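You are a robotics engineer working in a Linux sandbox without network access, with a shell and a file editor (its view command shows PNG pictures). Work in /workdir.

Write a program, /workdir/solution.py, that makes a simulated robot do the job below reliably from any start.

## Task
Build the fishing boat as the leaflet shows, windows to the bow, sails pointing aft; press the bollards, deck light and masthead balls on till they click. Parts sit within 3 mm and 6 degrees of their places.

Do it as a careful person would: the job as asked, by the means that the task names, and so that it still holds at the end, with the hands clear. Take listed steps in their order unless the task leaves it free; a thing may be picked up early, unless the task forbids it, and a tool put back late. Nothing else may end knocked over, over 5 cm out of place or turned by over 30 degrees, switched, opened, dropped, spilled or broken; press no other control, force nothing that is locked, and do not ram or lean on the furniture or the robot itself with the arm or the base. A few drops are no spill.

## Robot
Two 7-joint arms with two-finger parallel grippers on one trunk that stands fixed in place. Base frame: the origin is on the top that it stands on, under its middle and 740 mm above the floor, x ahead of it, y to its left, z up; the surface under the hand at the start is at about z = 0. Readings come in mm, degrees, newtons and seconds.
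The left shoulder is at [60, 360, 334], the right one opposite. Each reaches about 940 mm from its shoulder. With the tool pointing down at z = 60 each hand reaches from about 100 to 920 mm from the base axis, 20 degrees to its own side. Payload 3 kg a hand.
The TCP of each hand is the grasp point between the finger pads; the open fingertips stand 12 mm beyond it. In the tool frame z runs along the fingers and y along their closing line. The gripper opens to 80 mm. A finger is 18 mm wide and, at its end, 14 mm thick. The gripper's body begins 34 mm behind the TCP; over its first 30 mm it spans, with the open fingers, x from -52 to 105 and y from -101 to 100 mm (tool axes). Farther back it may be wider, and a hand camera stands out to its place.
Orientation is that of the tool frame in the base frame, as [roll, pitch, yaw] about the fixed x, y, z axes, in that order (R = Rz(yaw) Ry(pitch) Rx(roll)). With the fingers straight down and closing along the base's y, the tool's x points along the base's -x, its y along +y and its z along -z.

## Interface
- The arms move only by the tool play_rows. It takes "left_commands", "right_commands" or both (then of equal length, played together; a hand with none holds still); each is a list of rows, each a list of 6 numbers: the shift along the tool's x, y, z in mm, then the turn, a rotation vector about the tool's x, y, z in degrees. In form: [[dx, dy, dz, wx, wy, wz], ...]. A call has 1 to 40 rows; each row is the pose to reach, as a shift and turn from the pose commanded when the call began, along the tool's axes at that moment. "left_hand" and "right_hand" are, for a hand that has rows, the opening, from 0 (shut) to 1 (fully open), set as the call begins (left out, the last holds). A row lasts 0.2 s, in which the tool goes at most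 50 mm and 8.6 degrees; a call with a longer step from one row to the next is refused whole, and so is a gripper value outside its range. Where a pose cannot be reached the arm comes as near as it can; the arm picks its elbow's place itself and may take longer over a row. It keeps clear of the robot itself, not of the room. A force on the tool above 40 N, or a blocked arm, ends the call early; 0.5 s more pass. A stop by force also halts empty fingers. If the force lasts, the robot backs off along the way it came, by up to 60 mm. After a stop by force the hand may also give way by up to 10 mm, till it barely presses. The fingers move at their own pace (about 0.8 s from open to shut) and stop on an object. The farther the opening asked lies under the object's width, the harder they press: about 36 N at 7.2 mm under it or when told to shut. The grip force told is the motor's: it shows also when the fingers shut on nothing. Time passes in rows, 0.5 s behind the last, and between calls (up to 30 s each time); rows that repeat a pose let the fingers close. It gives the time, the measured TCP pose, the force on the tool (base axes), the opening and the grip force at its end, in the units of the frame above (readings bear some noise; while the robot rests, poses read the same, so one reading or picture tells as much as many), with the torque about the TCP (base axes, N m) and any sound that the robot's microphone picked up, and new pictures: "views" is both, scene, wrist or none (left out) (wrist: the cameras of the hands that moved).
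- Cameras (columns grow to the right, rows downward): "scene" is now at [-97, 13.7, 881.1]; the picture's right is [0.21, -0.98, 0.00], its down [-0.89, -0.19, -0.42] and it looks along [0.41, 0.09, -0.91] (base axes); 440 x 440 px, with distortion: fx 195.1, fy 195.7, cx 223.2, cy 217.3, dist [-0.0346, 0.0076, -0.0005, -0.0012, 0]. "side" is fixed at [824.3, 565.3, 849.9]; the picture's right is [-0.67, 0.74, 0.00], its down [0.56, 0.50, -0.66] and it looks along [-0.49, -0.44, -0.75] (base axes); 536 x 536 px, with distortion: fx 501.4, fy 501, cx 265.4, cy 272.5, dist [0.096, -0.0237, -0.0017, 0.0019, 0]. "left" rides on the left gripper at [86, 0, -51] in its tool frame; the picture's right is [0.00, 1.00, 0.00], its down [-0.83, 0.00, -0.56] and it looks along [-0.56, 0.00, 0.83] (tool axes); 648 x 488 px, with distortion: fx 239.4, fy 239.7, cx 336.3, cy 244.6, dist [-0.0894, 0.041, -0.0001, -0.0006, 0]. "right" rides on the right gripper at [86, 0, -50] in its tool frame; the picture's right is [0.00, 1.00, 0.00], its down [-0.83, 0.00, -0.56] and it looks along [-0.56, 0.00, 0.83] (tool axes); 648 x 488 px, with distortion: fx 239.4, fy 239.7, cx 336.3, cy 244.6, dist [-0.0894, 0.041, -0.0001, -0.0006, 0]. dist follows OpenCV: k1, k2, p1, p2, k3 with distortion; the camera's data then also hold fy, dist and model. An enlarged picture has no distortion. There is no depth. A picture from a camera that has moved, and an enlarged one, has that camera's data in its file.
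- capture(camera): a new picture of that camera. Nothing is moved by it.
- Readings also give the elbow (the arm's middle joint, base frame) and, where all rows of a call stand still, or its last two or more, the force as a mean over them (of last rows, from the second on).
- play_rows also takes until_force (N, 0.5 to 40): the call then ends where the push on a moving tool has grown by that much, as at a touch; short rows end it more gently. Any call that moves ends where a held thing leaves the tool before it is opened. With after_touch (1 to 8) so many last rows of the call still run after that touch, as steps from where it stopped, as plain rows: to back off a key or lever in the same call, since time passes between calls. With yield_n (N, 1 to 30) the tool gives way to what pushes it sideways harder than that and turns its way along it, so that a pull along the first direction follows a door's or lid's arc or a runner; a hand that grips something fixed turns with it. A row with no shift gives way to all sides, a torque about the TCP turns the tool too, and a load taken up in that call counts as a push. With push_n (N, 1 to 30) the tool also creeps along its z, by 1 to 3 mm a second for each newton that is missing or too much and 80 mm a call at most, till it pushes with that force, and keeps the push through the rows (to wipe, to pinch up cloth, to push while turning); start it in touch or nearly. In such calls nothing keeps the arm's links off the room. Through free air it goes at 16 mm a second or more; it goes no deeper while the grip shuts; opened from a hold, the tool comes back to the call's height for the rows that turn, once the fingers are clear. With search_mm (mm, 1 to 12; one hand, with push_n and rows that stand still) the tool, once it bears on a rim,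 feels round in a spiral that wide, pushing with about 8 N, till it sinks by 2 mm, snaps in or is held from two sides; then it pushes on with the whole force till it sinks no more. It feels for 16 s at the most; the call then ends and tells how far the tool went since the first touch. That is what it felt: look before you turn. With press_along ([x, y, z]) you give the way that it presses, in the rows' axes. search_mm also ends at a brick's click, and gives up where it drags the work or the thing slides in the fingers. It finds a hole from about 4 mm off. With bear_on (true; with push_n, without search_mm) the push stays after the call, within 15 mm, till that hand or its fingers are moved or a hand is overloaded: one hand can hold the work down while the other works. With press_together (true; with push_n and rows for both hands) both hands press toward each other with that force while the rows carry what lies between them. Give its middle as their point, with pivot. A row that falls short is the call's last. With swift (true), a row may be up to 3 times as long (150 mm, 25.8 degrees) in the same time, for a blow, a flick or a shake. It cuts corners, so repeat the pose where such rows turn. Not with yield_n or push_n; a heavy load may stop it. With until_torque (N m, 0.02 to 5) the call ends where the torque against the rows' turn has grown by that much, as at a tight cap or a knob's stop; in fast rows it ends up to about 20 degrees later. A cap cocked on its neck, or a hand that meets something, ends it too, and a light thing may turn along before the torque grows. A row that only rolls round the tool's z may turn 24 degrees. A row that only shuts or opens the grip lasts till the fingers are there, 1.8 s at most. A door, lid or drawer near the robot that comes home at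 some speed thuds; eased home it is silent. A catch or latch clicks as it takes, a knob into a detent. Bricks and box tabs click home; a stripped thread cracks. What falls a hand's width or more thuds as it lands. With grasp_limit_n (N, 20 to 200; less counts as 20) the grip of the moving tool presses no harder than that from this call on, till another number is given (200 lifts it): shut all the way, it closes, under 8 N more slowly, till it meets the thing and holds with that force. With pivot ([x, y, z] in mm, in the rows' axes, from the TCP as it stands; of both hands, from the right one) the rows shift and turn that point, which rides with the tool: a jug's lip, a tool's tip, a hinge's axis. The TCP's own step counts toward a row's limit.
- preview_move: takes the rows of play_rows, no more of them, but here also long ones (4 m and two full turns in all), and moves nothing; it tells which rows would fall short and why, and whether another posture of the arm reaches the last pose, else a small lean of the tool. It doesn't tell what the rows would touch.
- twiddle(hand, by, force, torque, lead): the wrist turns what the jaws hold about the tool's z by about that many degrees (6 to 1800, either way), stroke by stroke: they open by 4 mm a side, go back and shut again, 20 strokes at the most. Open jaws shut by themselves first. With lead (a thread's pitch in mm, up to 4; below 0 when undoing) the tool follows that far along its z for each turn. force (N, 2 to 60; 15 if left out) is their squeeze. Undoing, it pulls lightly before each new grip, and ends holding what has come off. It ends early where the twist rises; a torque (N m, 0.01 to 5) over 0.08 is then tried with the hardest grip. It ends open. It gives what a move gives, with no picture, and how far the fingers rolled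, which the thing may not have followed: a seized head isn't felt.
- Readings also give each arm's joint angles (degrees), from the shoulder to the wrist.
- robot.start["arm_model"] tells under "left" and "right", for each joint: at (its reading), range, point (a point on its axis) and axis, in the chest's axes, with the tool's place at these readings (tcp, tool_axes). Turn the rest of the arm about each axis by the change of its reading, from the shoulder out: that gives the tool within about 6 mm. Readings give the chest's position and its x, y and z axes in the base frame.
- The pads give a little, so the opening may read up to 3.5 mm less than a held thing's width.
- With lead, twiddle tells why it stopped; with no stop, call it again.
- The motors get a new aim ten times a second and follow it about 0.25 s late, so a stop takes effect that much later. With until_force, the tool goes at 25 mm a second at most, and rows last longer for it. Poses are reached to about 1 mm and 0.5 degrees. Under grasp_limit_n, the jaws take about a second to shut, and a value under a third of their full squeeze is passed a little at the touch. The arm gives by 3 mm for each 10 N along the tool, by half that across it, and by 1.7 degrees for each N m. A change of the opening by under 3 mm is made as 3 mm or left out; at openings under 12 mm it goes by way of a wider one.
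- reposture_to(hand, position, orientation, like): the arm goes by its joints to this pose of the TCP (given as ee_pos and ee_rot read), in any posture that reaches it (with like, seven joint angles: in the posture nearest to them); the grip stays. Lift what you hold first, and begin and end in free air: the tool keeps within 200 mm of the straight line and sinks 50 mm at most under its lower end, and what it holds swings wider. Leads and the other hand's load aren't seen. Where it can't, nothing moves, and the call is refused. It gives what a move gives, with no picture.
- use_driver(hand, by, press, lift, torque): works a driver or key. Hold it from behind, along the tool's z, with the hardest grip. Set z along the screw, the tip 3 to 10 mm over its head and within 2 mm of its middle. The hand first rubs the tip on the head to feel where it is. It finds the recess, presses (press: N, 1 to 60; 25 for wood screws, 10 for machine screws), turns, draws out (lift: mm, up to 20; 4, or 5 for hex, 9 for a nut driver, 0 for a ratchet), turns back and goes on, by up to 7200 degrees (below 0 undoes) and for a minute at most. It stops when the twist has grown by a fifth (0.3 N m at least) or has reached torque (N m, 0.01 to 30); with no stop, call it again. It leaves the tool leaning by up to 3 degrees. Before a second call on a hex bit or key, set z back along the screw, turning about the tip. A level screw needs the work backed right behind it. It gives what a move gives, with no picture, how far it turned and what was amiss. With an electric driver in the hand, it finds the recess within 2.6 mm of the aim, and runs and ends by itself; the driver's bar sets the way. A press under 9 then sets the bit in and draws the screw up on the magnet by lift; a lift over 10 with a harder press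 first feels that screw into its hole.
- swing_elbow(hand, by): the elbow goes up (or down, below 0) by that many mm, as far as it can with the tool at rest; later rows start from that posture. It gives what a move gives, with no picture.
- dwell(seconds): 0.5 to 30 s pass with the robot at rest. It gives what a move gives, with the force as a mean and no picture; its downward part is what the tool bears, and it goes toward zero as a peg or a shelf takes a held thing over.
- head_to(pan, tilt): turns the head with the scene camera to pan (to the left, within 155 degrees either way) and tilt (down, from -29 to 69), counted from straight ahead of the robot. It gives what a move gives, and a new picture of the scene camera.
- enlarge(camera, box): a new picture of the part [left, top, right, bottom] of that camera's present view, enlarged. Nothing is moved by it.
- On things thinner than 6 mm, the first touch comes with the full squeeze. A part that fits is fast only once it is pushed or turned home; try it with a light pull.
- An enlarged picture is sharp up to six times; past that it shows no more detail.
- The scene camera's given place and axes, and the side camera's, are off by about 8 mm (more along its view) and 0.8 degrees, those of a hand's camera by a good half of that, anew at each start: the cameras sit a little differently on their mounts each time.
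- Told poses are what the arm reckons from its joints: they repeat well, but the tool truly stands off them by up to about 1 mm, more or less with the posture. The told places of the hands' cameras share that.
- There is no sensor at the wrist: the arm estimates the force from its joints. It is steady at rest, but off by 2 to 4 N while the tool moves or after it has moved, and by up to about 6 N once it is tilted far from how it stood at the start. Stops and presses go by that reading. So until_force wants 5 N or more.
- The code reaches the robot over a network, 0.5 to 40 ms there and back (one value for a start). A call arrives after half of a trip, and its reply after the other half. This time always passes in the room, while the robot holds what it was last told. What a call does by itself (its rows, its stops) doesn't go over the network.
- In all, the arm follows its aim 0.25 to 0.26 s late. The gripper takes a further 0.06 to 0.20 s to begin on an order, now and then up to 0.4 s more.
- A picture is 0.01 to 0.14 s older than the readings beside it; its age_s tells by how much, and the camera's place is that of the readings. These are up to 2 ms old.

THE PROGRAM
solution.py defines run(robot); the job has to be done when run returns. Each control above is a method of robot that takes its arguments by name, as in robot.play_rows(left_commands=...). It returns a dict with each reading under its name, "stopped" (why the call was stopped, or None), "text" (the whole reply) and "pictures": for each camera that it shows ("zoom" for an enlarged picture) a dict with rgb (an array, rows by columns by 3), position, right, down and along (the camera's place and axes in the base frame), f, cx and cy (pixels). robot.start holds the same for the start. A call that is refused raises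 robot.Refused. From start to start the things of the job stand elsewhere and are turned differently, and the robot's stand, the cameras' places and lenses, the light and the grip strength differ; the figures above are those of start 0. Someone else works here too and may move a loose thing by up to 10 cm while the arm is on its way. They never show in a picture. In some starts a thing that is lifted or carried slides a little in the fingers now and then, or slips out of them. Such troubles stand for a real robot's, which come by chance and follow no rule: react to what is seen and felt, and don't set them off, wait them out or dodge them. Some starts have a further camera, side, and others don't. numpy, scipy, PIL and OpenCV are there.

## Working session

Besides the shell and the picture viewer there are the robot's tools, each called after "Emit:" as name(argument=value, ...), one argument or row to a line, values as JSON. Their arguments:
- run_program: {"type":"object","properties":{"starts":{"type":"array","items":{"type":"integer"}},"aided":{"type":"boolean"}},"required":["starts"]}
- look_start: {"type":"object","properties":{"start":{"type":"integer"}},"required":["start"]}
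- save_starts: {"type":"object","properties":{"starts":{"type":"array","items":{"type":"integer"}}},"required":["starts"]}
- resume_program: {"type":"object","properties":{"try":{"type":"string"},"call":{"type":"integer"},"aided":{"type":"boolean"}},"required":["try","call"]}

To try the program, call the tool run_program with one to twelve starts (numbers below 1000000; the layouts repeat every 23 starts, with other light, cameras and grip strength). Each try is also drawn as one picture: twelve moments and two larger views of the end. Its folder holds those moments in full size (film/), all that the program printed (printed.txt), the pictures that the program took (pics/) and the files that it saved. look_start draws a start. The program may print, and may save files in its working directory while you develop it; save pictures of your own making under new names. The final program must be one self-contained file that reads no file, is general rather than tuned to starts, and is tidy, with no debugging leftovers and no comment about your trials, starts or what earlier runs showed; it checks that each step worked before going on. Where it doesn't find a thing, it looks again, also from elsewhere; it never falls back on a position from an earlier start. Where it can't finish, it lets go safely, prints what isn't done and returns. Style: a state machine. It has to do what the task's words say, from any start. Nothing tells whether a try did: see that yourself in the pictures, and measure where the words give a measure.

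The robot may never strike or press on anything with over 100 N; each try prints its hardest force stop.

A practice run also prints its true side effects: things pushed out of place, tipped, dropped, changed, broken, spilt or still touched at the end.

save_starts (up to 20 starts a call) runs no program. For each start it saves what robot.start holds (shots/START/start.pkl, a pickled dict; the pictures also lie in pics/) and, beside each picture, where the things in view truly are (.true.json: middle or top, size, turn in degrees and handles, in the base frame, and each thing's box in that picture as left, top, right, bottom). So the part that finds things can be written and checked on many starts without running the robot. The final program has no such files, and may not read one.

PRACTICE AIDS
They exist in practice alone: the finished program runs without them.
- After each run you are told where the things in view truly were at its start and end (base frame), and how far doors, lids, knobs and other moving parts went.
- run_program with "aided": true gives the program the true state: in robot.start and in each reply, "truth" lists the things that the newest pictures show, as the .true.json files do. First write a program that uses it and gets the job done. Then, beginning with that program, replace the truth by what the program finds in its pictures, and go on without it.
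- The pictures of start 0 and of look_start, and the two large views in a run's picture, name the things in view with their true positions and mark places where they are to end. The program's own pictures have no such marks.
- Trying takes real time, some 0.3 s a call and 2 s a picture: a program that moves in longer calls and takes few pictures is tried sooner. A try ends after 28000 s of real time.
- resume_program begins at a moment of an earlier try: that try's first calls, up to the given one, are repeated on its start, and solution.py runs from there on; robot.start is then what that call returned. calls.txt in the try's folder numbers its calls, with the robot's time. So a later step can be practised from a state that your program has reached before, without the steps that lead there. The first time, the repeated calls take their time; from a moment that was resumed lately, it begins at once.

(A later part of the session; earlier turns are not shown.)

View /workdir/v/a.png

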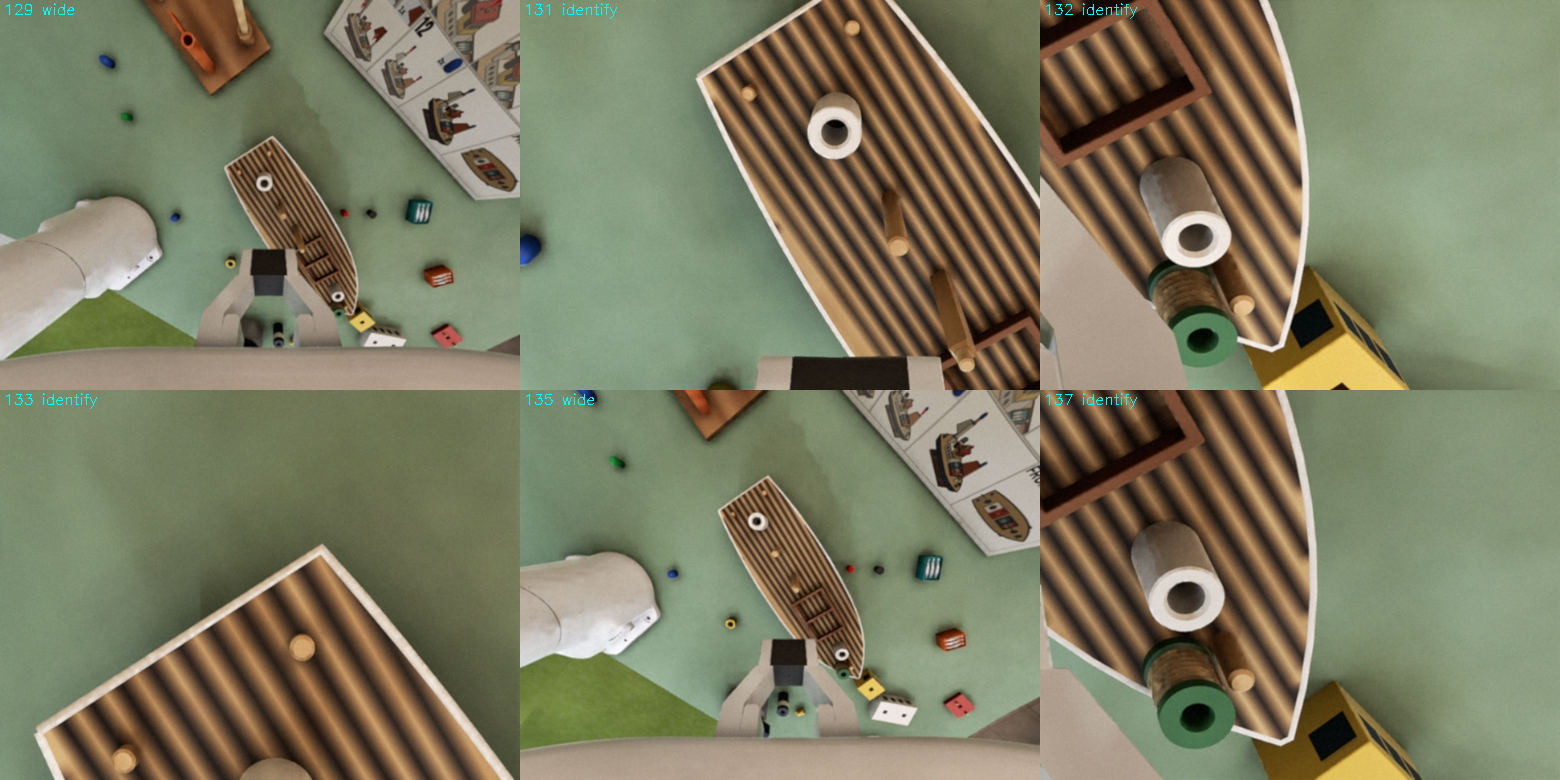

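```bash
cd /workdir; grep -n -E "make_room|track" runs/037_start153/log.txt | sed -n 1,60p | grep -v None | cut -c1-170 | tail -32; bash dev/seg.sh 37_153 50 72 "rows|==" | head -30
```

```text
384:[157]   track: hull True (285.11 87.70 0.20 | yaw -113.3 lean 0.0) 0.2s
385:[157]   track: rack True (467.05 447.83 -0.00 | yaw -104.6 lean 0.0) 0.1s
390:[160]   track: hull True (291.07 82.63 0.20 | yaw -111.2 lean 0.0) 0.2s
391:[160]   track: rack True (467.05 447.83 -0.00 | yaw -104.6 lean 0.0) 0.1s
396:[163]   track: hull True (291.07 82.63 0.20 | yaw -111.2 lean 0.0) 0.2s
397:[163]   track: rack True (467.05 447.83 -0.00 | yaw -104.6 lean 0.0) 0.1s
398:[163]   track: leaflet True (568.75 68.76 -0.00 | yaw -0.3 lean 0.0) 0.1s
406:[168]   track: rack True (467.05 447.83 -0.00 | yaw -104.6 lean 0.0) 0.1s
407:[168]   track: leaflet True (568.75 68.76 -0.00 | yaw -0.3 lean 0.0) 0.1s
412:[172]   track: hull True (297.48 80.41 0.20 | yaw -108.1 lean 0.0) 0.2s
417:[176]   track: hull True (297.48 80.41 0.20 | yaw -108.1 lean 0.0) 0.2s
418:[176]   track: rack True (467.05 447.83 -0.00 | yaw -104.6 lean 0.0) 0.1s
419:[176]   track: leaflet True (568.75 68.76 -0.00 | yaw -0.3 lean 0.0) 0.1s
430:[183]   track: hull True (297.48 80.41 0.20 | yaw -108.1 lean 0.0) 0.2s
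431:[183]   track: rack True (467.05 447.83 -0.00 | yaw -104.6 lean 0.0) 0.1s
436:[187]   track: hull True (297.48 80.41 0.20 | yaw -108.1 lean 0.0) 0.2s
437:[187]   track: rack True (467.05 447.83 -0.00 | yaw -104.6 lean 0.0) 0.1s
438:[187]   track: leaflet True (568.75 68.76 -0.00 | yaw -0.3 lean 0.0) 0.1s
444:[191]   track: hull True (297.48 80.41 0.20 | yaw -108.1 lean 0.0) 0.2s
448:[193]   track: hull True (297.48 80.41 0.20 | yaw -108.1 lean 0.0) 0.2s
449:[193]   track: rack True (467.05 447.83 -0.00 | yaw -104.6 lean 0.0) 0.1s
454:[197]   track: rack True (467.05 447.83 -0.00 | yaw -104.6 lean 0.0) 0.2s
455:[197]   track: leaflet True (568.75 68.76 -0.00 | yaw -0.3 lean 0.0) 0.1s
460:[200]   track: hull True (297.48 80.41 0.20 | yaw -108.1 lean 0.0) 0.2s
461:[200]   track: rack True (467.05 447.83 -0.00 | yaw -104.6 lean 0.0) 0.2s
462:[200]   track: leaflet True (568.75 68.76 -0.00 | yaw -0.3 lean 0.0) 0.1s
468:[204]   track: hull True (297.48 80.41 0.20 | yaw -108.1 lean 0.0) 0.3s
469:[204]   track: rack True (467.05 447.83 -0.00 | yaw -104.6 lean 0.0) 0.1s
470:[204]   track: leaflet True (568.75 68.76 -0.00 | yaw -0.3 lean 0.0) 0.1s
475:[207]   track: hull True (297.48 80.41 0.20 | yaw -108.1 lean 0.0) 0.2s
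480:[210]   track: hull True (297.48 80.41 0.20 | yaw -108.1 lean 0.0) 0.2s
481:[210]   track: rack True (467.05 447.83 -0.00 | yaw -104.6 lean 0.0) 0.1s
[55] == search winch drum t=65 m323
[55] == survey winch drum t=65 m323
[55] == make_room winch drum t=65 m323
[60] r rows1 [0. 0 0. 0 0. 0.] right_hand=0.85 -> [264.3, 55.3, 150.9] F [0, -1.2, 0.1] w 68.0 0
[62] r rows15 [ 0 -0.1 75. 0 0. 0 ] uf=10 -> [264.1, 55.5, 76.1] F [-1.1, -0.6, -0.1] w 68.0 0
[63] r rows1 [0. 0 0. 0 0. 0.] right_hand=0 -> [264.0, 55.5, 76.1] F [-0.8, -0.3, -0.1] w 54.0 27.0
[64] r rows14 [ 13.5 -23.2 0 0. 0 20. ] uf=20 -> [284.7, 40, 75.0] F [-2.4, -0.2, 0] w 56.8 26.5
[65] r rows1 [0. 0 0. 0 0. 0.] right_hand=0.85 -> [286.2, 38.8, 76.3] F [-1.1, -1.9, -0.3] w 67.8 0.1
[66] r rows7 [ -0.1 0.1 -74.8 0 0. 0 ] -> [285.8, 39.0, 150.7] F [0.4, -2.3, 0.8] w 67.8 0.1
[66] == search winch drum t=119 m323
[69] == search winch drum t=121 m323
[69] == survey winch drum t=121 m323
[69] == plan winch drum t=121 m323
[69] == approach winch drum t=121 m323
[71] r rows1 [0. 0 0. 0 0. 0.] right_hand=0.42 -> [445.7, 78.5, 94.5] F [0.1, -1.4, -0.3] w 33.8 0.1
```

```bash
cd /workdir; cat src/c_vision.py
```

```text
# ---------------------------------------------------------------- fitting shapes to pictures

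FAINT_EDGE = 0.02
TABLE_GREEN = np.array([108.0, 126.0, 100.0])
# Ranges of hue (degrees), saturation and brightness, in a picture balanced so that the table has the colour above.
PALETTE = {
    "table": [(58, 142, 0.08, 0.37, 0.12, 0.8)],
    "red": [(345, 11, 0.45, 1, 0.12, 1)],
    "orange": [(11, 29, 0.55, 1, 0.12, 1)],
    "gold": [(31, 60, 0.5, 1, 0.1, 1)],
    "wood": [(12, 50, 0.25, 1, 0.08, 1)],
    "moss": [(106, 145, 0.3, 1, 0.06, 0.55)],
    "green": [(112, 145, 0.42, 1, 0.1, 1)],
    "teal": [(150, 195, 0.35, 1, 0.06, 1)],
    "blue": [(200, 250, 0.4, 1, 0.08, 1)],
    "white": [(160, 58, 0, 0.36, 0.3, 1), (0, 359.9, 0, 0.08, 0.3, 1)],
    "black": [(0, 359.9, 0, 1, 0, 0.11), (160, 58, 0, 0.3, 0, 0.38), (0, 359.9, 0, 0.1, 0, 0.38)],
}


class View:
    """One picture with its camera. `told` is the camera's pose as reported, `pose` as calibrated."""

    def __init__(self, picture, correction=np.eye(4)):
        self.rgb = np.ascontiguousarray(picture["rgb"])
        self.size = np.array(self.rgb.shape[1::-1])
        axes = np.array([picture["right"], picture["down"], picture["along"]], float).T
        self.told = frame(picture["position"], rotation=Rotation.from_matrix(axes).as_matrix())
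        self.pose = self.told @ correction
        self.focal = np.array([picture["f"], picture.get("fy", picture["f"])], float)
        self.centre = np.array([picture["cx"], picture["cy"]], float) - 0.5
        self.dist = np.array(picture.get("dist", np.zeros(5)), float)
        self.robot = []         # (shape, pose) of the robot's own parts, which hide things
        self.screens = []       # the same for the things that may stand in front of a shape being fitted
        self.tool = None        # the pose of the hand that carries the camera
        self.green = TABLE_GREEN
        self._hsv, self._masks, self._tensors = None, {}, {}

    def balance(self, green):
        """Takes the picture's colour cast from the table, whose colour in it is about `green`."""
        some = self.rgb[::3, ::3].reshape(-1, 3)
        alike = some[np.ptp(np.log((some + 1.0) / green), axis=1) < 0.1]
        self.green = np.median(alike, 0) if len(alike) > 0.1 * len(some) else green
        even = cv2.GaussianBlur(self.rgb, (0, 0), 0.7) * (TABLE_GREEN / self.green / 255)
        self._hsv, self._masks = cv2.cvtColor(even.astype(np.float32), cv2.COLOR_RGB2HSV), {}
        return self

    def mask(self, *colours):
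        """Which pixels have one of these colours."""
        hue, saturation, brightness = self._hsv[..., 0], self._hsv[..., 1], np.minimum(self._hsv[..., 2], 1)
        for colour in set(colours) - set(self._masks):
            self._masks[colour] = np.any([
                ((hue - first) % 360 <= (last - first) % 360) & (saturation >= pale) & (saturation <= rich)
                & (brightness >= dark) & (brightness <= light)
                for first, last, pale, rich, dark, light in PALETTE[colour]], 0)
        return np.any([self._masks[colour] for colour in colours], 0)

    @property
    def eye(self):
        return self.pose[:3, 3]

    def pixels(self, points):
        """Pixels of points given in the camera's axes."""
        flat = points[..., :2] / np.maximum(points[..., 2:], 1e-3)
        return flat * self._bulge(flat) * self.focal + self.centre

    def _bulge(self, flat):
        r2 = np.minimum(np.sum(flat ** 2, -1, keepdims=True), 5.0)
        return 1 + r2 * (self.dist[0] + r2 * (self.dist[1] + r2 * self.dist[4]))

    def project(self, points):
        """Pixels of points given in the base frame."""
        return self.pixels(carry(inverse(self.pose), points))

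    def rays(self, pixels):
        """Base-frame directions of pixels."""
        seen = flat = (np.asarray(pixels, float) - self.centre) / self.focal
        for _ in range(8):
            flat = seen / self._bulge(flat)
        return np.concatenate([flat, np.ones_like(flat[..., :1])], -1) @ self.pose[:3, :3].T

    def ground(self, pixels, z=0.0):
        """Where the rays through the pixels come down to the height z; far away where they don't."""
        rays = self.rays(pixels)
        return self.eye + rays * (z - self.eye[2]) / np.minimum(rays[..., 2:], -1e-3)

    def within(self, pixels, border=0):
        return np.all((pixels >= border) & (pixels <= self.size - 1 - border), -1)

    def frames(self, points, border=0):
        """Which base-frame points lie in the picture."""
        return self.within(self.project(points), border) & ((points - self.eye) @ self.pose[:3, 2] > 20)

    def shows(self, points, screens=(), margin=0.0):
        """Which base-frame points lie in the picture, hidden neither by the robot nor by those screens."""
        shown = self.frames(points, 3)
        shown[shown] = ~screened(self.eye, points[shown], [*self.robot, *screens], margin)
        return shown

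    def sample(self, image, points):
        """An image's values at base-frame points; a point outside the picture gets that of the border."""
        pixels = np.clip(self.project(points).round(), 0, self.size - 1).astype(int)
        return image[pixels[..., 1], pixels[..., 0]]

    def contrast(self, pixels, normals, blur):
        """How sharply the colour changes across the given lines, less how much it changes along them."""
        if blur not in self._tensors:
            tones = cv2.GaussianBlur(np.log(self.rgb.astype(np.float32) + 40), (0, 0), blur)
            gx, gy = (cv2.Sobel(tones, cv2.CV_32F, *d, scale=blur / 8) for d in ((1, 0), (0, 1)))
            self._tensors[blur] = np.dstack([(gx * gx).sum(2), (gx * gy).sum(2), (gy * gy).sum(2)])
        t = cv2.remap(self._tensors[blur], pixels.astype(np.float32), None, cv2.INTER_LINEAR)
        nx, ny = normals[:, :1], normals[:, 1:]
        across = t[..., 0] * nx * nx + 2 * t[..., 1] * nx * ny + t[..., 2] * ny * ny
        return np.sqrt(np.maximum(across - 2 * (t[..., 0] + t[..., 2] - across), 0))


class Sight:
    """The visible edge points of a shape in one view. `relative` is the shape's pose in the camera's axes."""

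    def __init__(self, view, shape, relative, limit=1200):
        eye = inverse(relative)[:3, 3]
        chosen = shape.outline(eye)
        seen = carry(relative, shape.points[chosen])
        chosen = chosen[(seen[:, 2] > 20) & view.within(view.pixels(seen), 4)]
        chosen = chosen[::1 + len(chosen) // limit]
        chosen = chosen[~shape.hides(eye, shape.points[chosen])]
        placed = carry(view.pose @ relative, shape.points[chosen])
        self.view = view
        self.chosen = chosen[~screened(view.eye, placed, view.robot + view.screens, 0.4)]
        self.points = shape.points[self.chosen]
        self.pixels = self.at(relative)
        along = unit(view.pixels(carry(relative, self.points + 0.1 * shape.tangents[self.chosen])) - self.pixels)
        self.normals = along[:, ::-1] * [1, -1]

    def at(self, relative):
        return self.view.pixels(carry(relative, self.points))

    def edges(self, width):
        """For each point: how far along its normal the best edge lies, and how clear that edge is (0 to 1)."""
        offsets = span(width + 1, 0.5)
        probes = self.pixels[:, None] + offsets[:, None] * self.normals[:, None]
        strength = self.view.contrast(probes, self.normals, 1.0)
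        left, mid, right = strength[:, :-2], strength[:, 1:-1], strength[:, 2:]
        clear = mid ** 2 / (mid ** 2 + FAINT_EDGE ** 2) * ((mid > left) & (mid >= right))
        best = np.argmax(clear * np.sqrt(np.sqrt(mid)) * np.exp(-(offsets[1:-1] / width) ** 2), 1)
        left, mid, right, clear = (a[np.arange(len(best)), best] for a in (left, mid, right, clear))
        between = np.clip(0.25 * (left - right) / np.minimum(left - 2 * mid + right, -1e-9), -0.5, 0.5)
        return offsets[1:-1][best] + between, clear


def edge_count(view, shape, pose):
    """How many edge points the picture would show of a shape in that pose."""
    return len(Sight(view, shape, inverse(view.pose) @ pose).points)


def sweep(view, shape, colours, poses, reach, allowed=None):
    """Slides each pose over the table to where its silhouette has the colours and its surroundings have not.

    allowed(points) tells which points count. Returns (score, pose) for each, the best first; 1 is a perfect match.
    """
    cell = min(shape.radius / 22, (shape.high - shape.low).min() / 6)
    middle = carry(poses[0], shape.middle)

    def cast(points):
        """Along the rays to the level of the middle, in cells from it."""
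        rays = points.reshape(-1, 3) - view.eye
        return (view.eye + rays * (middle[2] - view.eye[2]) / np.minimum(rays[:, 2:], -1) - middle)[:, :2] / cell

    half = min(int(max(np.abs(cast(carry(pose, shape.corners))).max() for pose in poses)) + 6, 120)
    far = math.ceil(reach / cell)
    steps = span(half + far, 1) * cell
    points = middle + grid(steps, steps, [0.0])
    coloured = view.sample(view.mask(*colours), points) & (allowed(points) if allowed else True)
    coloured[coloured] = view.shows(points[coloured], view.screens)
    image = coloured.reshape(len(steps), -1)
    found = []
    for pose in poses:
        inside = np.zeros((2 * half + 1, 2 * half + 1), np.uint8)
        for rings in shape.solids:
            corners = np.round(8 * (cast(carry(pose, rings))[:, ::-1] + half)).astype(np.int32)
            cv2.fillConvexPoly(inside, cv2.convexHull(corners), 1, shift=3)
        around = cv2.dilate(inside, cv2.getStructuringElement(cv2.MORPH_ELLIPSE, (9, 9))) - inside
        template = inside / max(inside.sum(), 1) - around / max(around.sum(), 1)
        scores = cv2.matchTemplate(image.astype(np.float32), template.astype(np.float32), cv2.TM_CCORR)
        best = np.array(np.unravel_index(scores.argmax(), scores.shape))
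        found.append((float(scores.max()), shifted(pose, [*((best - far) * cell), 0])))
    return sorted(found, key=lambda match: -match[0])


def nearness(shifts, rate):
    """Odds for a search that fall with the length of each shift."""
    return 1 / (1 + rate * np.linalg.norm(shifts, axis=1))


def search(view, shape, poses, shifts, odds=1.0):
    """The pose, out of `poses` each moved by each of `shifts`, whose edges match the picture best.

    odds: by how much to weigh the match of each pose (rows) and shift (columns).
    """
    scores, to_camera = np.zeros((len(poses), len(shifts))), inverse(view.pose)
    for k, pose in enumerate(poses):
        sight = Sight(view, shape, to_camera @ pose, 400)
        points = carry(to_camera @ pose, sight.points)[:, None]
        for some in np.array_split(np.arange(len(shifts)), 1 + len(shifts) // 600) if len(points) >= 10 else ():
            strength = view.contrast(view.pixels(points + shifts[some] @ to_camera[:3, :3].T), sight.normals, 2.0)
            scores[k, some] = (strength / (strength + 3 * FAINT_EDGE)).sum(0) / (len(points) + 10)
    best, shift = np.unravel_index(np.argmax((scores + 1e-6) * odds), scores.shape)
    return shifted(poses[best], shifts[shift]) if scores.any() else poses[len(poses) // 2]


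def fit(pairs, relatives, spread, widths=(8, 5, 3, 2, 2), start=None):
    """Adjusts parameters until shapes lie on the pictures' edges.

    pairs: (view, shape); relatives(x): each shape's pose in its camera's axes; spread: how far from zero each
    parameter is expected. Returns the parameters and the share of edge points that were found in place.
    """
    spread = np.asarray(spread, float)
    x = np.zeros(len(spread)) if start is None else np.array(start, float)
    share = 0.0
    for width in widths:
        sights = [Sight(view, shape, relative) for (view, shape), relative in zip(pairs, relatives(x))]
        used = [k for k, sight in enumerate(sights) if len(sight.points)]
        if sum(len(sight.points) for sight in sights) < 12:
            return x, 0.0
        offset, clear = (np.concatenate(c) for c in zip(*(sights[k].edges(width) for k in used)))

        def moved(y):
            poses = relatives(y)
            return np.concatenate([np.sum((sights[k].at(poses[k]) - sights[k].pixels) * sights[k].normals, 1)
                                   for k in used])

        slope = np.stack([moved(x + step) / 0.01 for step in 0.01 * np.eye(len(x))], 1)
        change = np.zeros(len(x))
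        for _ in range(5):
            miss = offset - slope @ change
            weight = 0.05 * clear / (1 + (miss / (0.4 * width)) ** 2) ** 2
            change = np.linalg.solve((slope.T * weight) @ slope + np.diag(spread ** -2),
                                     (slope.T * weight) @ offset - x / spread ** 2)
        x = x + change
        share = float(np.mean((np.abs(offset - slope @ change) < 1.3) * clear))
    return x, share


def refine(views, shape, pose, spread, widths=(8, 5, 3, 2, 2), about=(0, 0, 0)):
    """Fits a shape's pose to the views; spread: shift along, and turn about, the base axes at `about`."""
    pivot = frame(carry(pose, about))

    def moved(x):
        return pivot @ nudge(x) @ inverse(pivot) @ pose

    x, share = fit([(view, shape) for view in views],
                   lambda y: [inverse(view.pose) @ moved(y) for view in views],
                   np.maximum(spread, 1e-3), widths)
    return moved(x), share
```

```bash
cd /workdir; grep -E "track: hull|measure_seat" runs/037_start153/log.txt | awk -F'[][]' '$2>=55 && $2<=172' | cut -c1-150; python3 dev/tt.py 37_153 0 200 "boat hull"; python3 - <<'E'
import sys; sys.argv=['x']
exec(open('/workdir/dev/ev.py').read())
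_print([t['name'] for t in truth_at('37_153',70)])
E
python3 dev/n18.py 37_153 61 68 72; grep -n -A22 "def rim_grip" src/g_plan.py; grep -n RIM_ src/*.py
```

```text
[61]   track: hull True (268.66 94.68 0.00 | yaw -96.4 lean 0.0) 0.2s
[68]   track: hull True (301.62 75.79 -0.00 | yaw -115.3 lean 0.0) 0.2s
[72]   track: hull True (301.62 75.79 -0.00 | yaw -115.3 lean 0.0) 0.2s
[82]   track: hull True (301.62 75.79 -0.00 | yaw -115.3 lean 0.0) 0.2s
[83]   measure_seat: (241.66 -51.76 62.03 | yaw -115.2 lean 0.0) hull (301.58 75.43 0.03 | yaw -115.2 lean 0.0) 0.2s
[95]   track: hull True (301.58 75.43 0.03 | yaw -115.2 lean 0.0) 0.2s
[96]   measure_seat: (239.35 -51.34 62.19 | yaw -115.3 lean 0.0) hull (299.47 75.77 0.20 | yaw -115.3 lean 0.0) 0.2s
[116]   track: hull True (299.47 75.77 0.20 | yaw -115.3 lean 0.0) 0.2s
[129]   track: hull True (299.47 75.77 0.20 | yaw -115.3 lean 0.0) 0.2s
[135]   track: hull True (299.47 75.77 0.20 | yaw -115.3 lean 0.0) 0.2s
[139]   track: hull True (299.47 75.77 0.20 | yaw -115.3 lean 0.0) 0.2s
[143]   track: hull True (299.47 75.77 0.20 | yaw -115.3 lean 0.0) 0.2s
[147]   track: hull True (299.47 75.77 0.20 | yaw -115.3 lean 0.0) 0.2s
[151]   track: hull True (299.47 75.77 0.20 | yaw -115.3 lean 0.0) 0.2s
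[157]   track: hull True (285.11 87.70 0.20 | yaw -113.3 lean 0.0) 0.2s
[160]   track: hull True (291.07 82.63 0.20 | yaw -111.2 lean 0.0) 0.2s
[163]   track: hull True (291.07 82.63 0.20 | yaw -111.2 lean 0.0) 0.2s
[172]   track: hull True (297.48 80.41 0.20 | yaw -108.1 lean 0.0) 0.2s
37_153 0 boat hul [268, 93, 68] y-96 t0 | 64 boat hul [297, 79, 68] y-108 t0
['boat hull', 'deckhouse', 'wheelhouse', 'cabin roof', 'red side lamp', 'green side lamp', 'smokestack', 'teal fish load', 'orange fish load', 'winch drum', 'mast', 'orange sail', 'mast', 'white sail', 'mast collar', 'deck light']
240:    def rim_grip(self, arm, idle):
241-        """A reach that puts the fingers round the rim of the hull's hold."""
242-        options = grid(span(24, 8), [0.0, 180.0])
243-        poses = self.world.hull.pose @ [tool_pose([HOLD + x, 0, DECK + FINGERTIP + 2], yaw) for x, yaw in options]
244-        costs = np.abs(options[:, 0] + 16) / 16 + self.hand_costs(poses, APPROACH, RIM_OPENING)
245-        return self.reach(arm, poses, costs, APPROACH, idle=idle)
246-
247-    def seats(self, step):
248-        """The targets on the boat for a step. A sail may first go on its mast turned, to be taken anew from there."""
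249-        turns = likenesses(step.kind)
250-        detours = np.zeros(len(turns))
251-        if step.kind.swivels and self.world.parts[step].parent is not self.world.hull:
252-            turns, detours = [frame(yaw=yaw) for yaw in (0, 50, -50, 100, -100, 150, -150)], [0, *[DETOUR] * 6]
253-        early = np.repeat(np.array(step.early, float), len(turns))
254-        poses = np.tile(self.world.hull.pose @ frame(step.seat) @ turns, (len(step.early), 1, 1))
255-        return Targets(raised(poses, early), early / 12 + np.tile(detours, len(step.early)),
256-                       np.maximum(step.slide + HOVER - early, 50))
257-
258-    def free_spots(self, part, bare):
259-        """The targets on the table, out of the bare points, that leave the most room to take the part again."""
260-        world = self.world
261-        bare = bare[world.on_table(bare, 90) & (bare[:, 0] > 120)]
262-        away = np.linalg.norm(bare[:, :2] - part.pose[:2, 3], axis=1)
src/g_plan.py:13:RIM_OPENING = 68.0      # the fingers' opening round the rim of its hold
src/g_plan.py:244:        costs = np.abs(options[:, 0] + 16) / 16 + self.hand_costs(poses, APPROACH, RIM_OPENING)
src/j_builder.py:213:            hand.release(RIM_OPENING)
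src/j_builder.py:225:            hand.release(RIM_OPENING)
```

View /workdir/v/a.png

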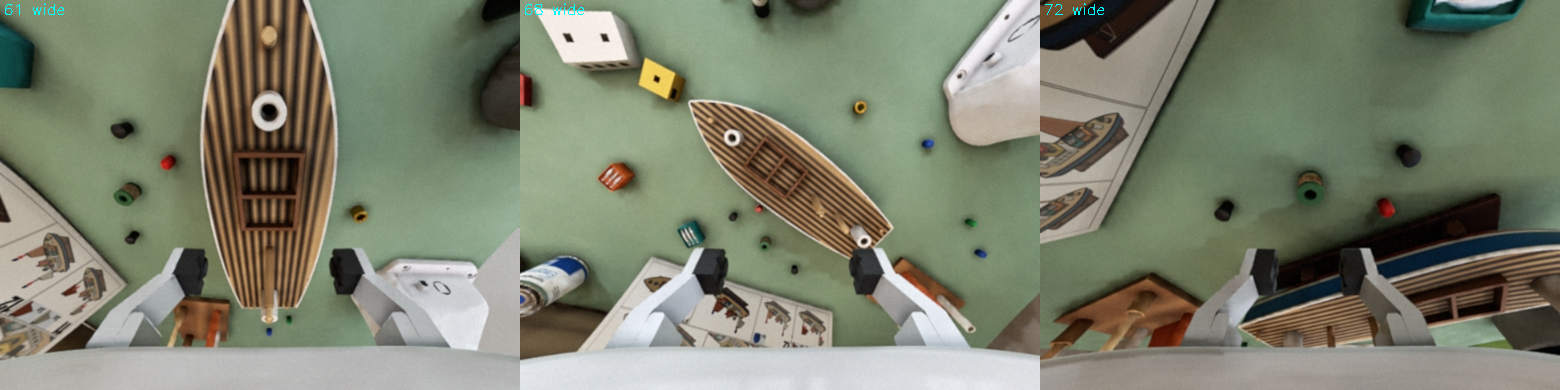

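```bash
cd /workdir; cat > dev/n19.py <<'E'
# shares of hull tracking at the believed pose, and at a pose turned by 7 degrees
exec(open('/workdir/dev/ev.py').read())
import time
for run in runs(*A):
    out=[]
    for e in [e for e in looks(run) if 'wide' in e['caller'] and 'calibrate' not in e['caller']][::3][:25]:
        b,h,v=stage(e); W=b.world; thing=W.hull
        things,shape=W.laden(thing); v.screens=W.screens(things)
        points=carry(thing.pose,Sight(v,shape,inverse(v.pose)@thing.pose).points)
        if len(points)<100 or np.linalg.eigvalsh(np.cov(points[:,:2].T))[0]<18**2: continue
        s=[]
        for p0 in (thing.pose, thing.pose@frame(yaw=7)):
            shifts=grid(span(14,2),span(14,2),[0.0])
            pose=search(v,shape,[p0@frame(yaw=y) for y in span(2,1)],shifts,nearness(shifts,0.01))
            s.append(refine([v],shape,pose,ON_TABLE,(4,3,2))[1])
        out.append(f"{e['call']}:{s[0]*100:.0f}/{s[1]*100:.0f}")
    _print(run,' '.join(out))
E
timeout 500 python3 dev/n19.py 37_153 37_146 37_147 37_150 37_155
```

```text
37_153 45:71/55 68:45/67 95:34/48 135:44/61 147:55/65 160:53/77 172:72/62 187:76/57 207:75/50 236:71/61 246:73/52 287:77/52 297:75/50 308:82/55 321:74/53 334:71/56 349:73/48 359:67/49 386:66/38 412:72/45
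37_146 40:70/46 61:56/50 100:80/50 281:67/51 405:77/35 438:78/42 471:75/46 551:60/33 756:68/43 801:62/44
37_147 45:73/49 119:81/32 179:79/44 223:67/64 251:83/32 331:80/44 405:86/45 456:72/41 493:76/46 537:73/39 595:71/64 652:67/43 670:74/42 689:66/47 705:73/46 724:74/58 742:75/50 761:81/50 838:76/43
37_150 43:66/60 65:72/41 113:82/39 182:86/32 220:83/29 279:66/49 312:81/47 357:64/41 400:78/43 434:84/40 467:78/48 513:70/40 543:71/42 602:71/51 642:75/52 673:66/41 703:68/49 745:70/46
37_155 45:65/45 101:74/27 195:62/30 238:64/50 274:83/37 370:61/44 450:63/49 473:72/35 515:68/34 625:68/37
```

```bash
cd /workdir; cat src/d_kit.py
```

```text
# ---------------------------------------------------------------- the kit, and the leaflet's steps
# A part's own axes: z up from its underside, x towards the bow once it is fitted.

DECK = 62.0
DECK_WIDTHS = [(-180.8, 41.2), (-160, 44.9), (-140, 48.05), (-120, 50.55), (-100, 52.65), (-80, 54.3), (-60, 55.4),
               (-40, 56.1), (-20, 56.45), (0, 56.5), (20, 56.2), (40, 55.2), (60, 53.35), (80, 50.3), (100, 45.5),
               (120, 38.75), (140, 29.8), (160, 18.1), (170, 11.2), (182.6, 1.5)]
DECK_EDGE = np.array(DECK_WIDTHS + [(x, -y) for x, y in DECK_WIDTHS[::-1]])
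RAIL_EDGE = DECK_EDGE * [1.009, 1.0] + np.sign(DECK_EDGE) * [0.0, 1.8]
WINCH_PEG, FORE_SOCKET, HOLD = 140.6, 102.6, 31.6                           # places along the hull
SQUARE_POST, ROUND_POST, AFT_SOCKET, STERN_PEGS = -43, -90, -135.6, -164.6
RACK_TOP = 12.0
# The turns in which a part can rest on a table.
STANDS, UPENDED, LIES, ON_STERN = (0, 0, 0), (180, 0, 0), (0, 90, 0), (0, -90, 0)
ON_PORT, ON_STARBOARD, ON_LEECH, ON_DOME = (-90, 0, 0), (90, 0, 0), (0, -119, 0), (0, 157, 0)
BOX_WAYS, DOME_WAYS = (STANDS, LIES, UPENDED, ON_PORT), (STANDS, LIES, UPENDED, ON_DOME)


def peg(radius, bottom, top, x=0.0, y=0.0):
    return lathe([(radius, bottom), (radius, top - 0.9), (radius - 0.9, top)], x, y)


def hull_shape():
    solids = [lathe([(10.5, DECK), (10.5, 85)], FORE_SOCKET), lathe([(10.5, DECK), (10.5, 97)], AFT_SOCKET),
              peg(4, DECK, 80, WINCH_PEG), peg(4, DECK, 120, ROUND_POST), block(8, 8, DECK, 126, SQUARE_POST),
              peg(2.95, 126, 136, SQUARE_POST), peg(3, DECK, 71, STERN_PEGS, 26), peg(3, DECK, 71, STERN_PEGS, -26),
              block(79.6, 54, DECK, 69.5, HOLD)]
    marks = [circle(5.4, 85, FORE_SOCKET), circle(5.4, 97, AFT_SOCKET), prism(DECK_EDGE, 0, DECK)[1],
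             prism(RAIL_EDGE, 0, DECK)[1], *(rectangle(34.4, 46.5, 69.5, HOLD + x) for x in (19, -19))]
    return Shape(solids, marks, [prism(RAIL_EDGE, 0, DECK), block(230, 110, 0, 10)])


def rack_shape():
    sockets = [lathe([(11, RACK_TOP), (11, 37)], x, 35) for x in (75, -75)]
    pegs = [lathe([(4.5, RACK_TOP), (4.5, 62)], x, -35) for x in (75, -40)]
    return Shape([block(210, 119.4, 0, RACK_TOP - 0.6), *sockets], plain=pegs, step=2)


def wheelhouse_shape():
    sides = [rectangle(15.6, 13, y, 9, 20)[:, [0, 2, 1]] for y in (23, -23)]
    front = [rectangle(11.5, 13, 20, y, 20)[:, [2, 0, 1]] for y in (-13.6, 0, 13.6)]
    return Shape([block(40, 46, 0, 32)], [rectangle(8.9, 8.9, 32), *sides, *front])


def rigged_mast_shape(bottom, top):
    """A mast's head over the sleeve of a sail, which reaches from `bottom` to `top`."""
    return Shape([lathe([(8, bottom), (8, top)]), peg(5, top, 130), peg(2.9, 130, 139.6)], [circle(6.3, top)], step=0.5)


@dataclass
class Side:
    """Where the pads can bear on a part."""

    axes: np.ndarray        # y runs across the part
    width: float
    length: float           # along x; 0 if it is round
    heights: tuple          # the range along z in which the pads find a hold
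    holds: tuple            # the heights at which to grip it, the best first
    bite: float = 4.5       # how much of that range the pads have to cover
    swing: float = 0.0      # how far they turn a sail by its cloth as they shut


@dataclass(eq=False)
class Kind:
    """What parts of one make share."""

    shape: Shape
    colours: tuple = ()             # its main colour first
    period: float = 0.0             # a turn that leaves it looking the same; 0: it is round
    widths: tuple = ()              # between the fingers along its y and its x; just one if they grip it by a round
    holds: tuple = ()               # heights at which to grip it, the best first
    grippable: tuple = (0, 0)       # the heights between which the pads find a hold
    skews: tuple = (0,)             # by how much the fingers may be turned round it
    clicks: bool = False
    pegged: bool = True             # a peg or socket keeps it upright on the boat
    ways: tuple = (STANDS, LIES, UPENDED)   # how it can rest on a table, the likeliest first
    edgewise: tuple = ()            # further sides, to take it by when it lies flat
    flip: tuple = ()                # the turn about its middle that swaps its ends, if their outlines are alike
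    tokens: tuple = ()              # spots of another colour that tell those ends apart: (middle, outward normal)

    @property
    def swivels(self):
        """Whether it can turn on its peg and in the fingers, although it matters how it is turned."""
        return self.period > 0 and len(self.widths) == 1

    def flipped(self, pose):
        return pose @ frame(self.shape.middle, rotation=spin(self.flip)) @ frame(-self.shape.middle)

    def sides(self):
        (width, length), height = (*self.widths, 0)[:2], self.shape.high[2]
        sides = [*(Side(frame(yaw=skew), width, length, self.grippable, self.holds, swing=skew - np.clip(skew, -33, 33))
                   for skew in self.skews),
                 Side(frame(yaw=90), length, width, self.grippable, self.holds),
                 Side(frame(height / 2 * UP, rotation=spin(ON_STARBOARD)), height, 0, (-2.5, 2.5), (2.5,))]
        return tuple(side for side in sides if 0 < side.width <= 72)

    def rests(self):
        """For each of its ways, once it has settled: (pose with its middle over the origin, period)."""
        rests = []
        for way in self.ways:
            poses = [frame(rotation=spin([0, slope, 0]) @ spin(way)) @ frame(-self.shape.middle)
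                     for slope in span(20 * (way not in (STANDS, ON_DOME)), 0.5)]
            poses = [shifted(pose, -carry(pose, self.shape.corners)[:, 2].min() * UP) for pose in poses]
            rests.append((min(poses, key=lambda pose: carry(pose, self.shape.middle)[2]),
                          self.period if way in (STANDS, UPENDED) else 360))
        return rests

    @property
    def usual_rests(self):
        """Those that it is found in unless it has tumbled."""
        return self.rests[:1 + self.ways.index(STANDS)] if STANDS in self.ways else self.rests


def lamp(colour):
    return Kind(Shape([lathe([(6.45, 0), (6.45, 12.9), (3.75, 16.8), (3.2, 17)])], [circle(3.6, 0)], step=0.6),
                (colour,), widths=(13,), holds=(10.5,), grippable=(0, 12))


def sail(colour, height, foot, head, holds):
    web = plate([(-7, 6), (-foot, 7), head, (-7, height - 2)], -1.5, 1.5)
    x, z = head
    by_head = Side(frame([(8 + x) / 2, 0, 0], 90), 8 - x, 0, (z - 5, z + 5), (z,), bite=10)
    return Kind(Shape([lathe([(8, 0), (8, height)]), web], [circle(6.3, height)]), (colour,), 360, (16,), holds,
                (0, height), (0, 22, -22, 45, -45, 58, -58), ways=(ON_PORT, ON_STARBOARD, ON_LEECH),
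                edgewise=(by_head,))


def fish_load(colour):
    corner = circle(1.8, 0, count=12)[:4, :2] + [14.1, 20]
    outline = np.concatenate([corner, corner[::-1] * [-1, 1], -corner, corner[::-1] * [1, -1]])
    return Kind(Shape([prism(outline, 0, 24)], [rectangle(28.6, 40.3, 24)]), (colour, "white"), 180,
                (44, 32), (19, 22), (0, 24), pegged=False, ways=BOX_WAYS,
                flip=UPENDED, tokens=[((x, 0, 20), UP) for x in (-9, 0, 9)])


HULL = Kind(hull_shape(), ("wood", "white", "black"), 360)
RACK = Kind(rack_shape(), ("wood", "white"), 360)
LEAFLET = Kind(Shape([plate([(0, 0), (153, 262), (156, 260), (4, 0)], -213, 213)],
                     plain=[plate([(4, 0), (156, 260), (200, 0)], -213, 213)], step=4, grain=6), ("white",), 360)
WINCH = Kind(Shape([lathe([(11, 0), (11, 3)]), lathe([(10.9, 3), (10.9, 19)]), lathe([(11, 19), (11, 22)])],
                   [circle(5.15, 22)]), ("moss", "wood", "black"),
             widths=(22,), holds=(13, 16), grippable=(0, 22), ways=(STANDS, LIES), flip=UPENDED)
BOLLARD = Kind(Shape([lathe([(6.35, 0), (6, 11)]), lathe([(5.65, 2), (7.55, 15.5), (5.9, 17), (1.2, 18.2)])],
                     [circle(3.95, 0)], step=0.6),
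               ("black",), widths=(15,), holds=(11, 13), grippable=(0, 16), clicks=True, ways=DOME_WAYS)
DECKHOUSE = Kind(Shape([block(89.6, 53.6, 0, 26)], [rectangle(9, 9, 26, x) for x in (23.5, -23.5)]), ("white",),
                 180, (54, 90), (20, 25), (0, 26), ways=BOX_WAYS, flip=UPENDED)
SMOKESTACK = Kind(Shape([lathe([(12.4, 0), (12.4, 46)]), lathe([(12.6, 27.4), (12.6, 37.6)])], [circle(4.8, 46)]),
                  ("black", "white"), widths=(25,), holds=(34, 40), grippable=(0, 46))
WHEELHOUSE = Kind(wheelhouse_shape(), ("gold", "black"), 360, (46, 40), (22, 28), (0, 32),
                  ways=(*BOX_WAYS, ON_STARBOARD, ON_STERN), flip=(0, 0, 180),
                  tokens=(*(((20, y, 20), (1, 0, 0)) for y in (-13.6, 0, 13.6)),
                          *(((9, 23 * side, 20), (0, side, 0)) for side in (1, -1))))
ROOF = Kind(Shape([block(45.4, 57.4, 0, 7.8), *(peg(2.6, 7.8, 15, 0, y) for y in (20.5, -20.5))],
                  [rectangle(8.9, 8.9, 7.8)]), ("red",), 180, (58, 46), (9,), (0, 8), ways=(STANDS, UPENDED),
            flip=UPENDED, tokens=[((0, y, 14), UP) for y in (20.5, -20.5)])
DECK_LIGHT = Kind(Shape([lathe([(7.5, 0), (7.9, 1.5), (7.9, 14.9), (6.8, 17), (5.3, 19), (2.3, 20.2)])],
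                        [circle(3.95, 0)], step=0.6),
                  ("gold",), widths=(16,), holds=(11, 13), grippable=(0, 15), clicks=True,
                  ways=(LIES, STANDS, UPENDED, ON_DOME))
MAST = Kind(Shape([peg(5, 18.2, 130), peg(2.9, 130, 139.6)], plain=[lathe([(5, 0), (5, 18.2)])]),
            ("wood", "black"), widths=(10,), holds=(112, 122), grippable=(0, 130), ways=(LIES, STANDS),
            flip=UPENDED, tokens=[(5 * way + 14 * UP, way) for way in circle(1, 0, count=4)])
COLLAR = Kind(Shape([peg(9.6, 0, 15.8)], [circle(6.3, 15.8)], step=0.6), ("gold", "black"),
              widths=(19,), holds=(10,), grippable=(0, 16), ways=(STANDS, LIES), flip=UPENDED)
ORANGE_SAIL = sail("orange", 85, 78, (-43, 71), (76, 82))
WHITE_SAIL = sail("white", 72, 56, (-31, 59.5), (66, 72))
BALL = Kind(Shape([lathe([(7.4, 0), (7.4, 10.4), (5.6, 14.2), (2.9, 15.9), (1, 16.6)])], [circle(3.95, 0)], step=0.6),
            ("blue",), widths=(15,), holds=(10,), grippable=(0, 12), clicks=True, ways=DOME_WAYS)


@dataclass(eq=False)
class Step:
    """A part and its seat on the hull."""

    name: str
    kind: Kind
    seat: tuple                     # (x, y, z) of the part's underside, in the hull's axes
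    slide: float                    # how far above its seat it meets the peg or socket
    racked: tuple = None            # where on the rack it is kept, for those that are
    on: "Step" = None               # the part that it is set on, if that is not the hull
    early: tuple = (0,)             # how far above its seat it may be let go, to slide down by itself


CABIN_ROOF = Step("cabin roof", ROOF, (SQUARE_POST, 0, 120), 16)
FORE_MAST = Step("fore mast", MAST, (FORE_SOCKET, 0, DECK), 23, (75, 35, RACK_TOP))
AFT_MAST = Step("aft mast", MAST, (AFT_SOCKET, 0, DECK), 35, (-75, 35, RACK_TOP))
STEPS = [
    Step("winch drum", WINCH, (WINCH_PEG, 0, DECK), 18),
    Step("port bollard", BOLLARD, (STERN_PEGS, 26, DECK), 9),
    Step("starboard bollard", BOLLARD, (STERN_PEGS, -26, DECK), 9),
    Step("orange fish load", fish_load("orange"), (HOLD + 19, 0, DECK), 7.5),
    Step("teal fish load", fish_load("teal"), (HOLD - 19, 0, DECK), 7.5),
    Step("deckhouse", DECKHOUSE, ((SQUARE_POST + ROUND_POST) / 2, 0, DECK), 74),
    Step("smokestack", SMOKESTACK, (ROUND_POST, 0, 88), 32),
    Step("wheelhouse", WHEELHOUSE, (SQUARE_POST, 0, 88), 48),
    CABIN_ROOF,
    Step("deck light", DECK_LIGHT, (SQUARE_POST, 0, 128), 8),
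    Step("red side lamp", lamp("red"), (SQUARE_POST, 20.5, 128), 7, on=CABIN_ROOF),
    Step("green side lamp", lamp("green"), (SQUARE_POST, -20.5, 128), 7, on=CABIN_ROOF),
    FORE_MAST,
    AFT_MAST,
    Step("mast collar", COLLAR, (FORE_SOCKET, 0, 85), 117, on=FORE_MAST, early=(0, 15, 30, 45, 60, 75)),
    Step("orange sail", ORANGE_SAIL, (FORE_SOCKET, 0, 101), 101, (75, -35, RACK_TOP), FORE_MAST),
    Step("white sail", WHITE_SAIL, (AFT_SOCKET, 0, 97), 105, (-40, -35, RACK_TOP), AFT_MAST, (0, 3, 6, 10)),
    Step("fore masthead ball", BALL, (FORE_SOCKET, 0, 192), 10, on=FORE_MAST),
    Step("aft masthead ball", BALL, (AFT_SOCKET, 0, 192), 10, on=AFT_MAST),
]


@functools.cache
def boat_shape(steps):
    """The hull with the parts of those steps in their seats."""
    pieces = [(HULL.shape, 0), *((step.kind.shape, step.seat) for step in steps)]
    return Shape(*([points + seat for shape, seat in pieces for points in shape.makeup[k]] for k in range(3)))
```

```bash
cd /workdir; cat > dev/f2.py <<'E'
exec(open('/workdir/dev/ev.py').read())
import re
for run in runs(*A):
    try: cs=calls_of.__wrapped__(run)
    except Exception as e: continue
    states=[(int(m[1]),m[2]) for l in open(rundir(run)+'/log.txt') for m in [re.match(r'\s*\[(\d+)\] == (.*) t=',l)] if m]
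    last=None
    for c in cs:
        r=c[3]
        if isinstance(r,dict) and r.get('truth'):
            t=[t for t in r['truth'] if t['name']=='boat hull']
            if not t: continue
            t=t[0]; p=np.r_[t.get('middle',t.get('top'))[:2],t['turn'] if np.isscalar(t.get('turn')) else 0]
            if last is not None and np.abs(p-last).max()>2.5:
                st=[s for n,s in states if n<c[0]][-1]
                _print(run,c[0],st,np.round(p-last,1))
                last=p
            if last is None: last=p
E
timeout 550 python3 dev/f2.py 28 29 30 31 32 33 34 35 36 37
```

```text
Traceback (most recent call last):
  File "/workdir/dev/f2.py", line 13, in <module>
    t=t[0]; p=np.r_[t.get('middle',t.get('top'))[:2],t['turn'] if np.isscalar(t.get('turn')) else 0]
                    ~~~~~~~~~~~~~~~~~~~~~~~~~~~~^^^^
TypeError: 'NoneType' object is not subscriptable
```

```bash
cd /workdir; cat dev/tt.py
```

```text
# tt.py RUN from to "name"... : changes of the true poses over the run (exact names), at most 14 lines
exec(open('/workdir/dev/ev.py').read())
for run in runs(A[0]):
    seen=[]; out=[]
    for c in calls_of(run):
        if int(A[1])<=c[0]<=int(A[2]) and isinstance(c[3],dict) and c[3].get('truth'):
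            for t in c[3]['truth']:
                if t['name'] in A[3:]:
                    key=np.r_[t['centre'],(t.get('tilt') or 0)/2]
                    if not any(n==t['name'] and np.abs(k-key).max()<3 for n,k in seen[-6:]):
                        seen.append((t['name'],key)); out.append(f"{c[0]} {t['name'][:8]} {np.int_(t['centre']).tolist()} y{t.get('yaw'):.0f} t{t.get('tilt')}")
    _print(run,' | '.join(out[-14:]))
```

```bash
cd /workdir; sed -i "s/p=np.r_\[t.get('middle'.*$/p=np.r_[t['centre'][:2],t['yaw']]/" dev/f2.py; timeout 550 python3 dev/f2.py 28 29 30 31 32 33 34 35 36 37
```

```text
31_61 65 make_room winch drum [ 19. -32.   0.]
31_62 1289 set_on orange sail [ 3. -1.  1.]
31_63 993 search white sail [  1. -19.   0.]
31_63 998 search white sail [-1. 19.  1.]
31_68 93 make_room winch drum [ 1. 38.  0.]
34_15 61 make_room winch drum [ -1. -33. -17.]
34_68 116 make_room winch drum [ 1. 40. 20.]
35_21 724 set_on aft mast [-3.  1. -1.]
35_21 728 set_on aft mast [-5.  1. -2.]
35_21 740 set_on aft mast [-3.  2. -2.]
35_21 754 set_on aft mast [-3.  1. -1.]
35_21 756 set_on aft mast [-3.  2. -1.]
35_21 823 set_on aft mast [-3.  2.  1.]
35_21 850 set_on aft mast [-3.  1.  3.]
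35_21 886 aim aft mast [-3.  1.  0.]
35_21 1408 lift_off aft mast [-3.  1. -1.]
35_22 75 make_room winch drum [  0.  37. -20.]
37_153 64 make_room winch drum [ 29. -14. -12.]
37_160 81 make_room winch drum [-40.   0. -20.]
```

```bash
cd /workdir; cat > dev/n19.py <<'E'
# table colour inside the hull / rack outline at the believed pose, and at wrong poses
exec(open('/workdir/dev/ev.py').read())
for run in runs(*A):
  for name in ('hull','rack'):
    out=[]
    for e in [e for e in looks(run) if 'wide' in e['caller'] and 'calibrate' not in e['caller']][::3][:16]:
        b,h,v=stage(e); W=b.world; thing=getattr(W,name)
        things,shape=W.laden(thing); v.screens=W.screens(things)
        points=carry(thing.pose,Sight(v,shape,inverse(v.pose)@thing.pose).points)
        if len(points)<100 or np.linalg.eigvalsh(np.cov(points[:,:2].T))[0]<18**2: continue
        s=[]
        for p0 in (thing.pose, thing.pose@frame(yaw=7), thing.pose@frame([30,0,0])):
            shifts=grid(span(14,2),span(14,2),[0.0])
            pose=search(v,shape,[p0@frame(yaw=y) for y in span(2,1)],shifts,nearness(shifts,0.01))
            pose,sh=refine([v],shape,pose,ON_TABLE,(4,3,2))
            pts=Sight(v,shape,inverse(v.pose)@pose).points
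            pts=shape.middle+(pts-shape.middle)*(1-[4,4,0]/(shape.high-shape.middle))
            s.append(v.sample(v.mask('table'),carry(pose,pts)).mean())
        out.append(f"{e['call']}:"+'/'.join(f'{x*100:.0f}' for x in s))
    _print(run,name,' '.join(out))
E
timeout 500 python3 dev/n19.py 37_153 37_146 37_147 37_150
```

```text
37_153 hull 45:0/5/0 68:14/0/17 95:16/1/15 135:13/2/16 147:5/0/4 160:14/2/20 172:2/2/19 187:0/1/0 207:1/14/11 236:0/4/13 246:0/13/11 287:1/16/15 297:1/17/15
37_153 rack 45:0/2/18 68:0/35/15 147:0/16/45 160:0/17/23 187:0/11/14 197:0/11/16 224:0/16/14 236:0/9/18
37_146 hull 40:0/14/1 61:0/1/0 100:0/2/21 281:1/1/1 405:4/16/8 438:3/0/5 471:4/0/9 551:3/11/11
37_146 rack 40:0/4/17 61:0/0/17 79:0/6/26 157:0/26/46 281:0/4/18 508:0/2/41 551:0/18/23 585:0/6/19
37_147 hull 45:0/12/12 119:0/9/0 179:0/2/0 223:5/5/5 251:2/14/10 331:1/8/6 405:1/0/1 456:0/0/0 493:4/17/12 537:0/11/4 595:0/4/23
37_147 rack 45:0/2/15 119:1/13/10 223:1/7/20 251:4/22/18 289:4/6/18 331:1/15/31 456:0/18/20 493:1/16/24 537:0/1/12 566:0/13/32 621:0/2/0
37_150 hull 43:0/1/0 65:1/13/16 113:0/9/0 182:4/21/17 220:7/15/21 279:0/4/1 312:0/7/8 357:5/12/20 400:4/1/8 434:2/0/4 467:4/1/6 513:3/9/18 543:3/7/15 602:3/2/4
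37_150 rack 43:0/1/16 65:2/10/27 113:1/32/31 312:0/12/14 543:1/1/18 574:0/0/15
```

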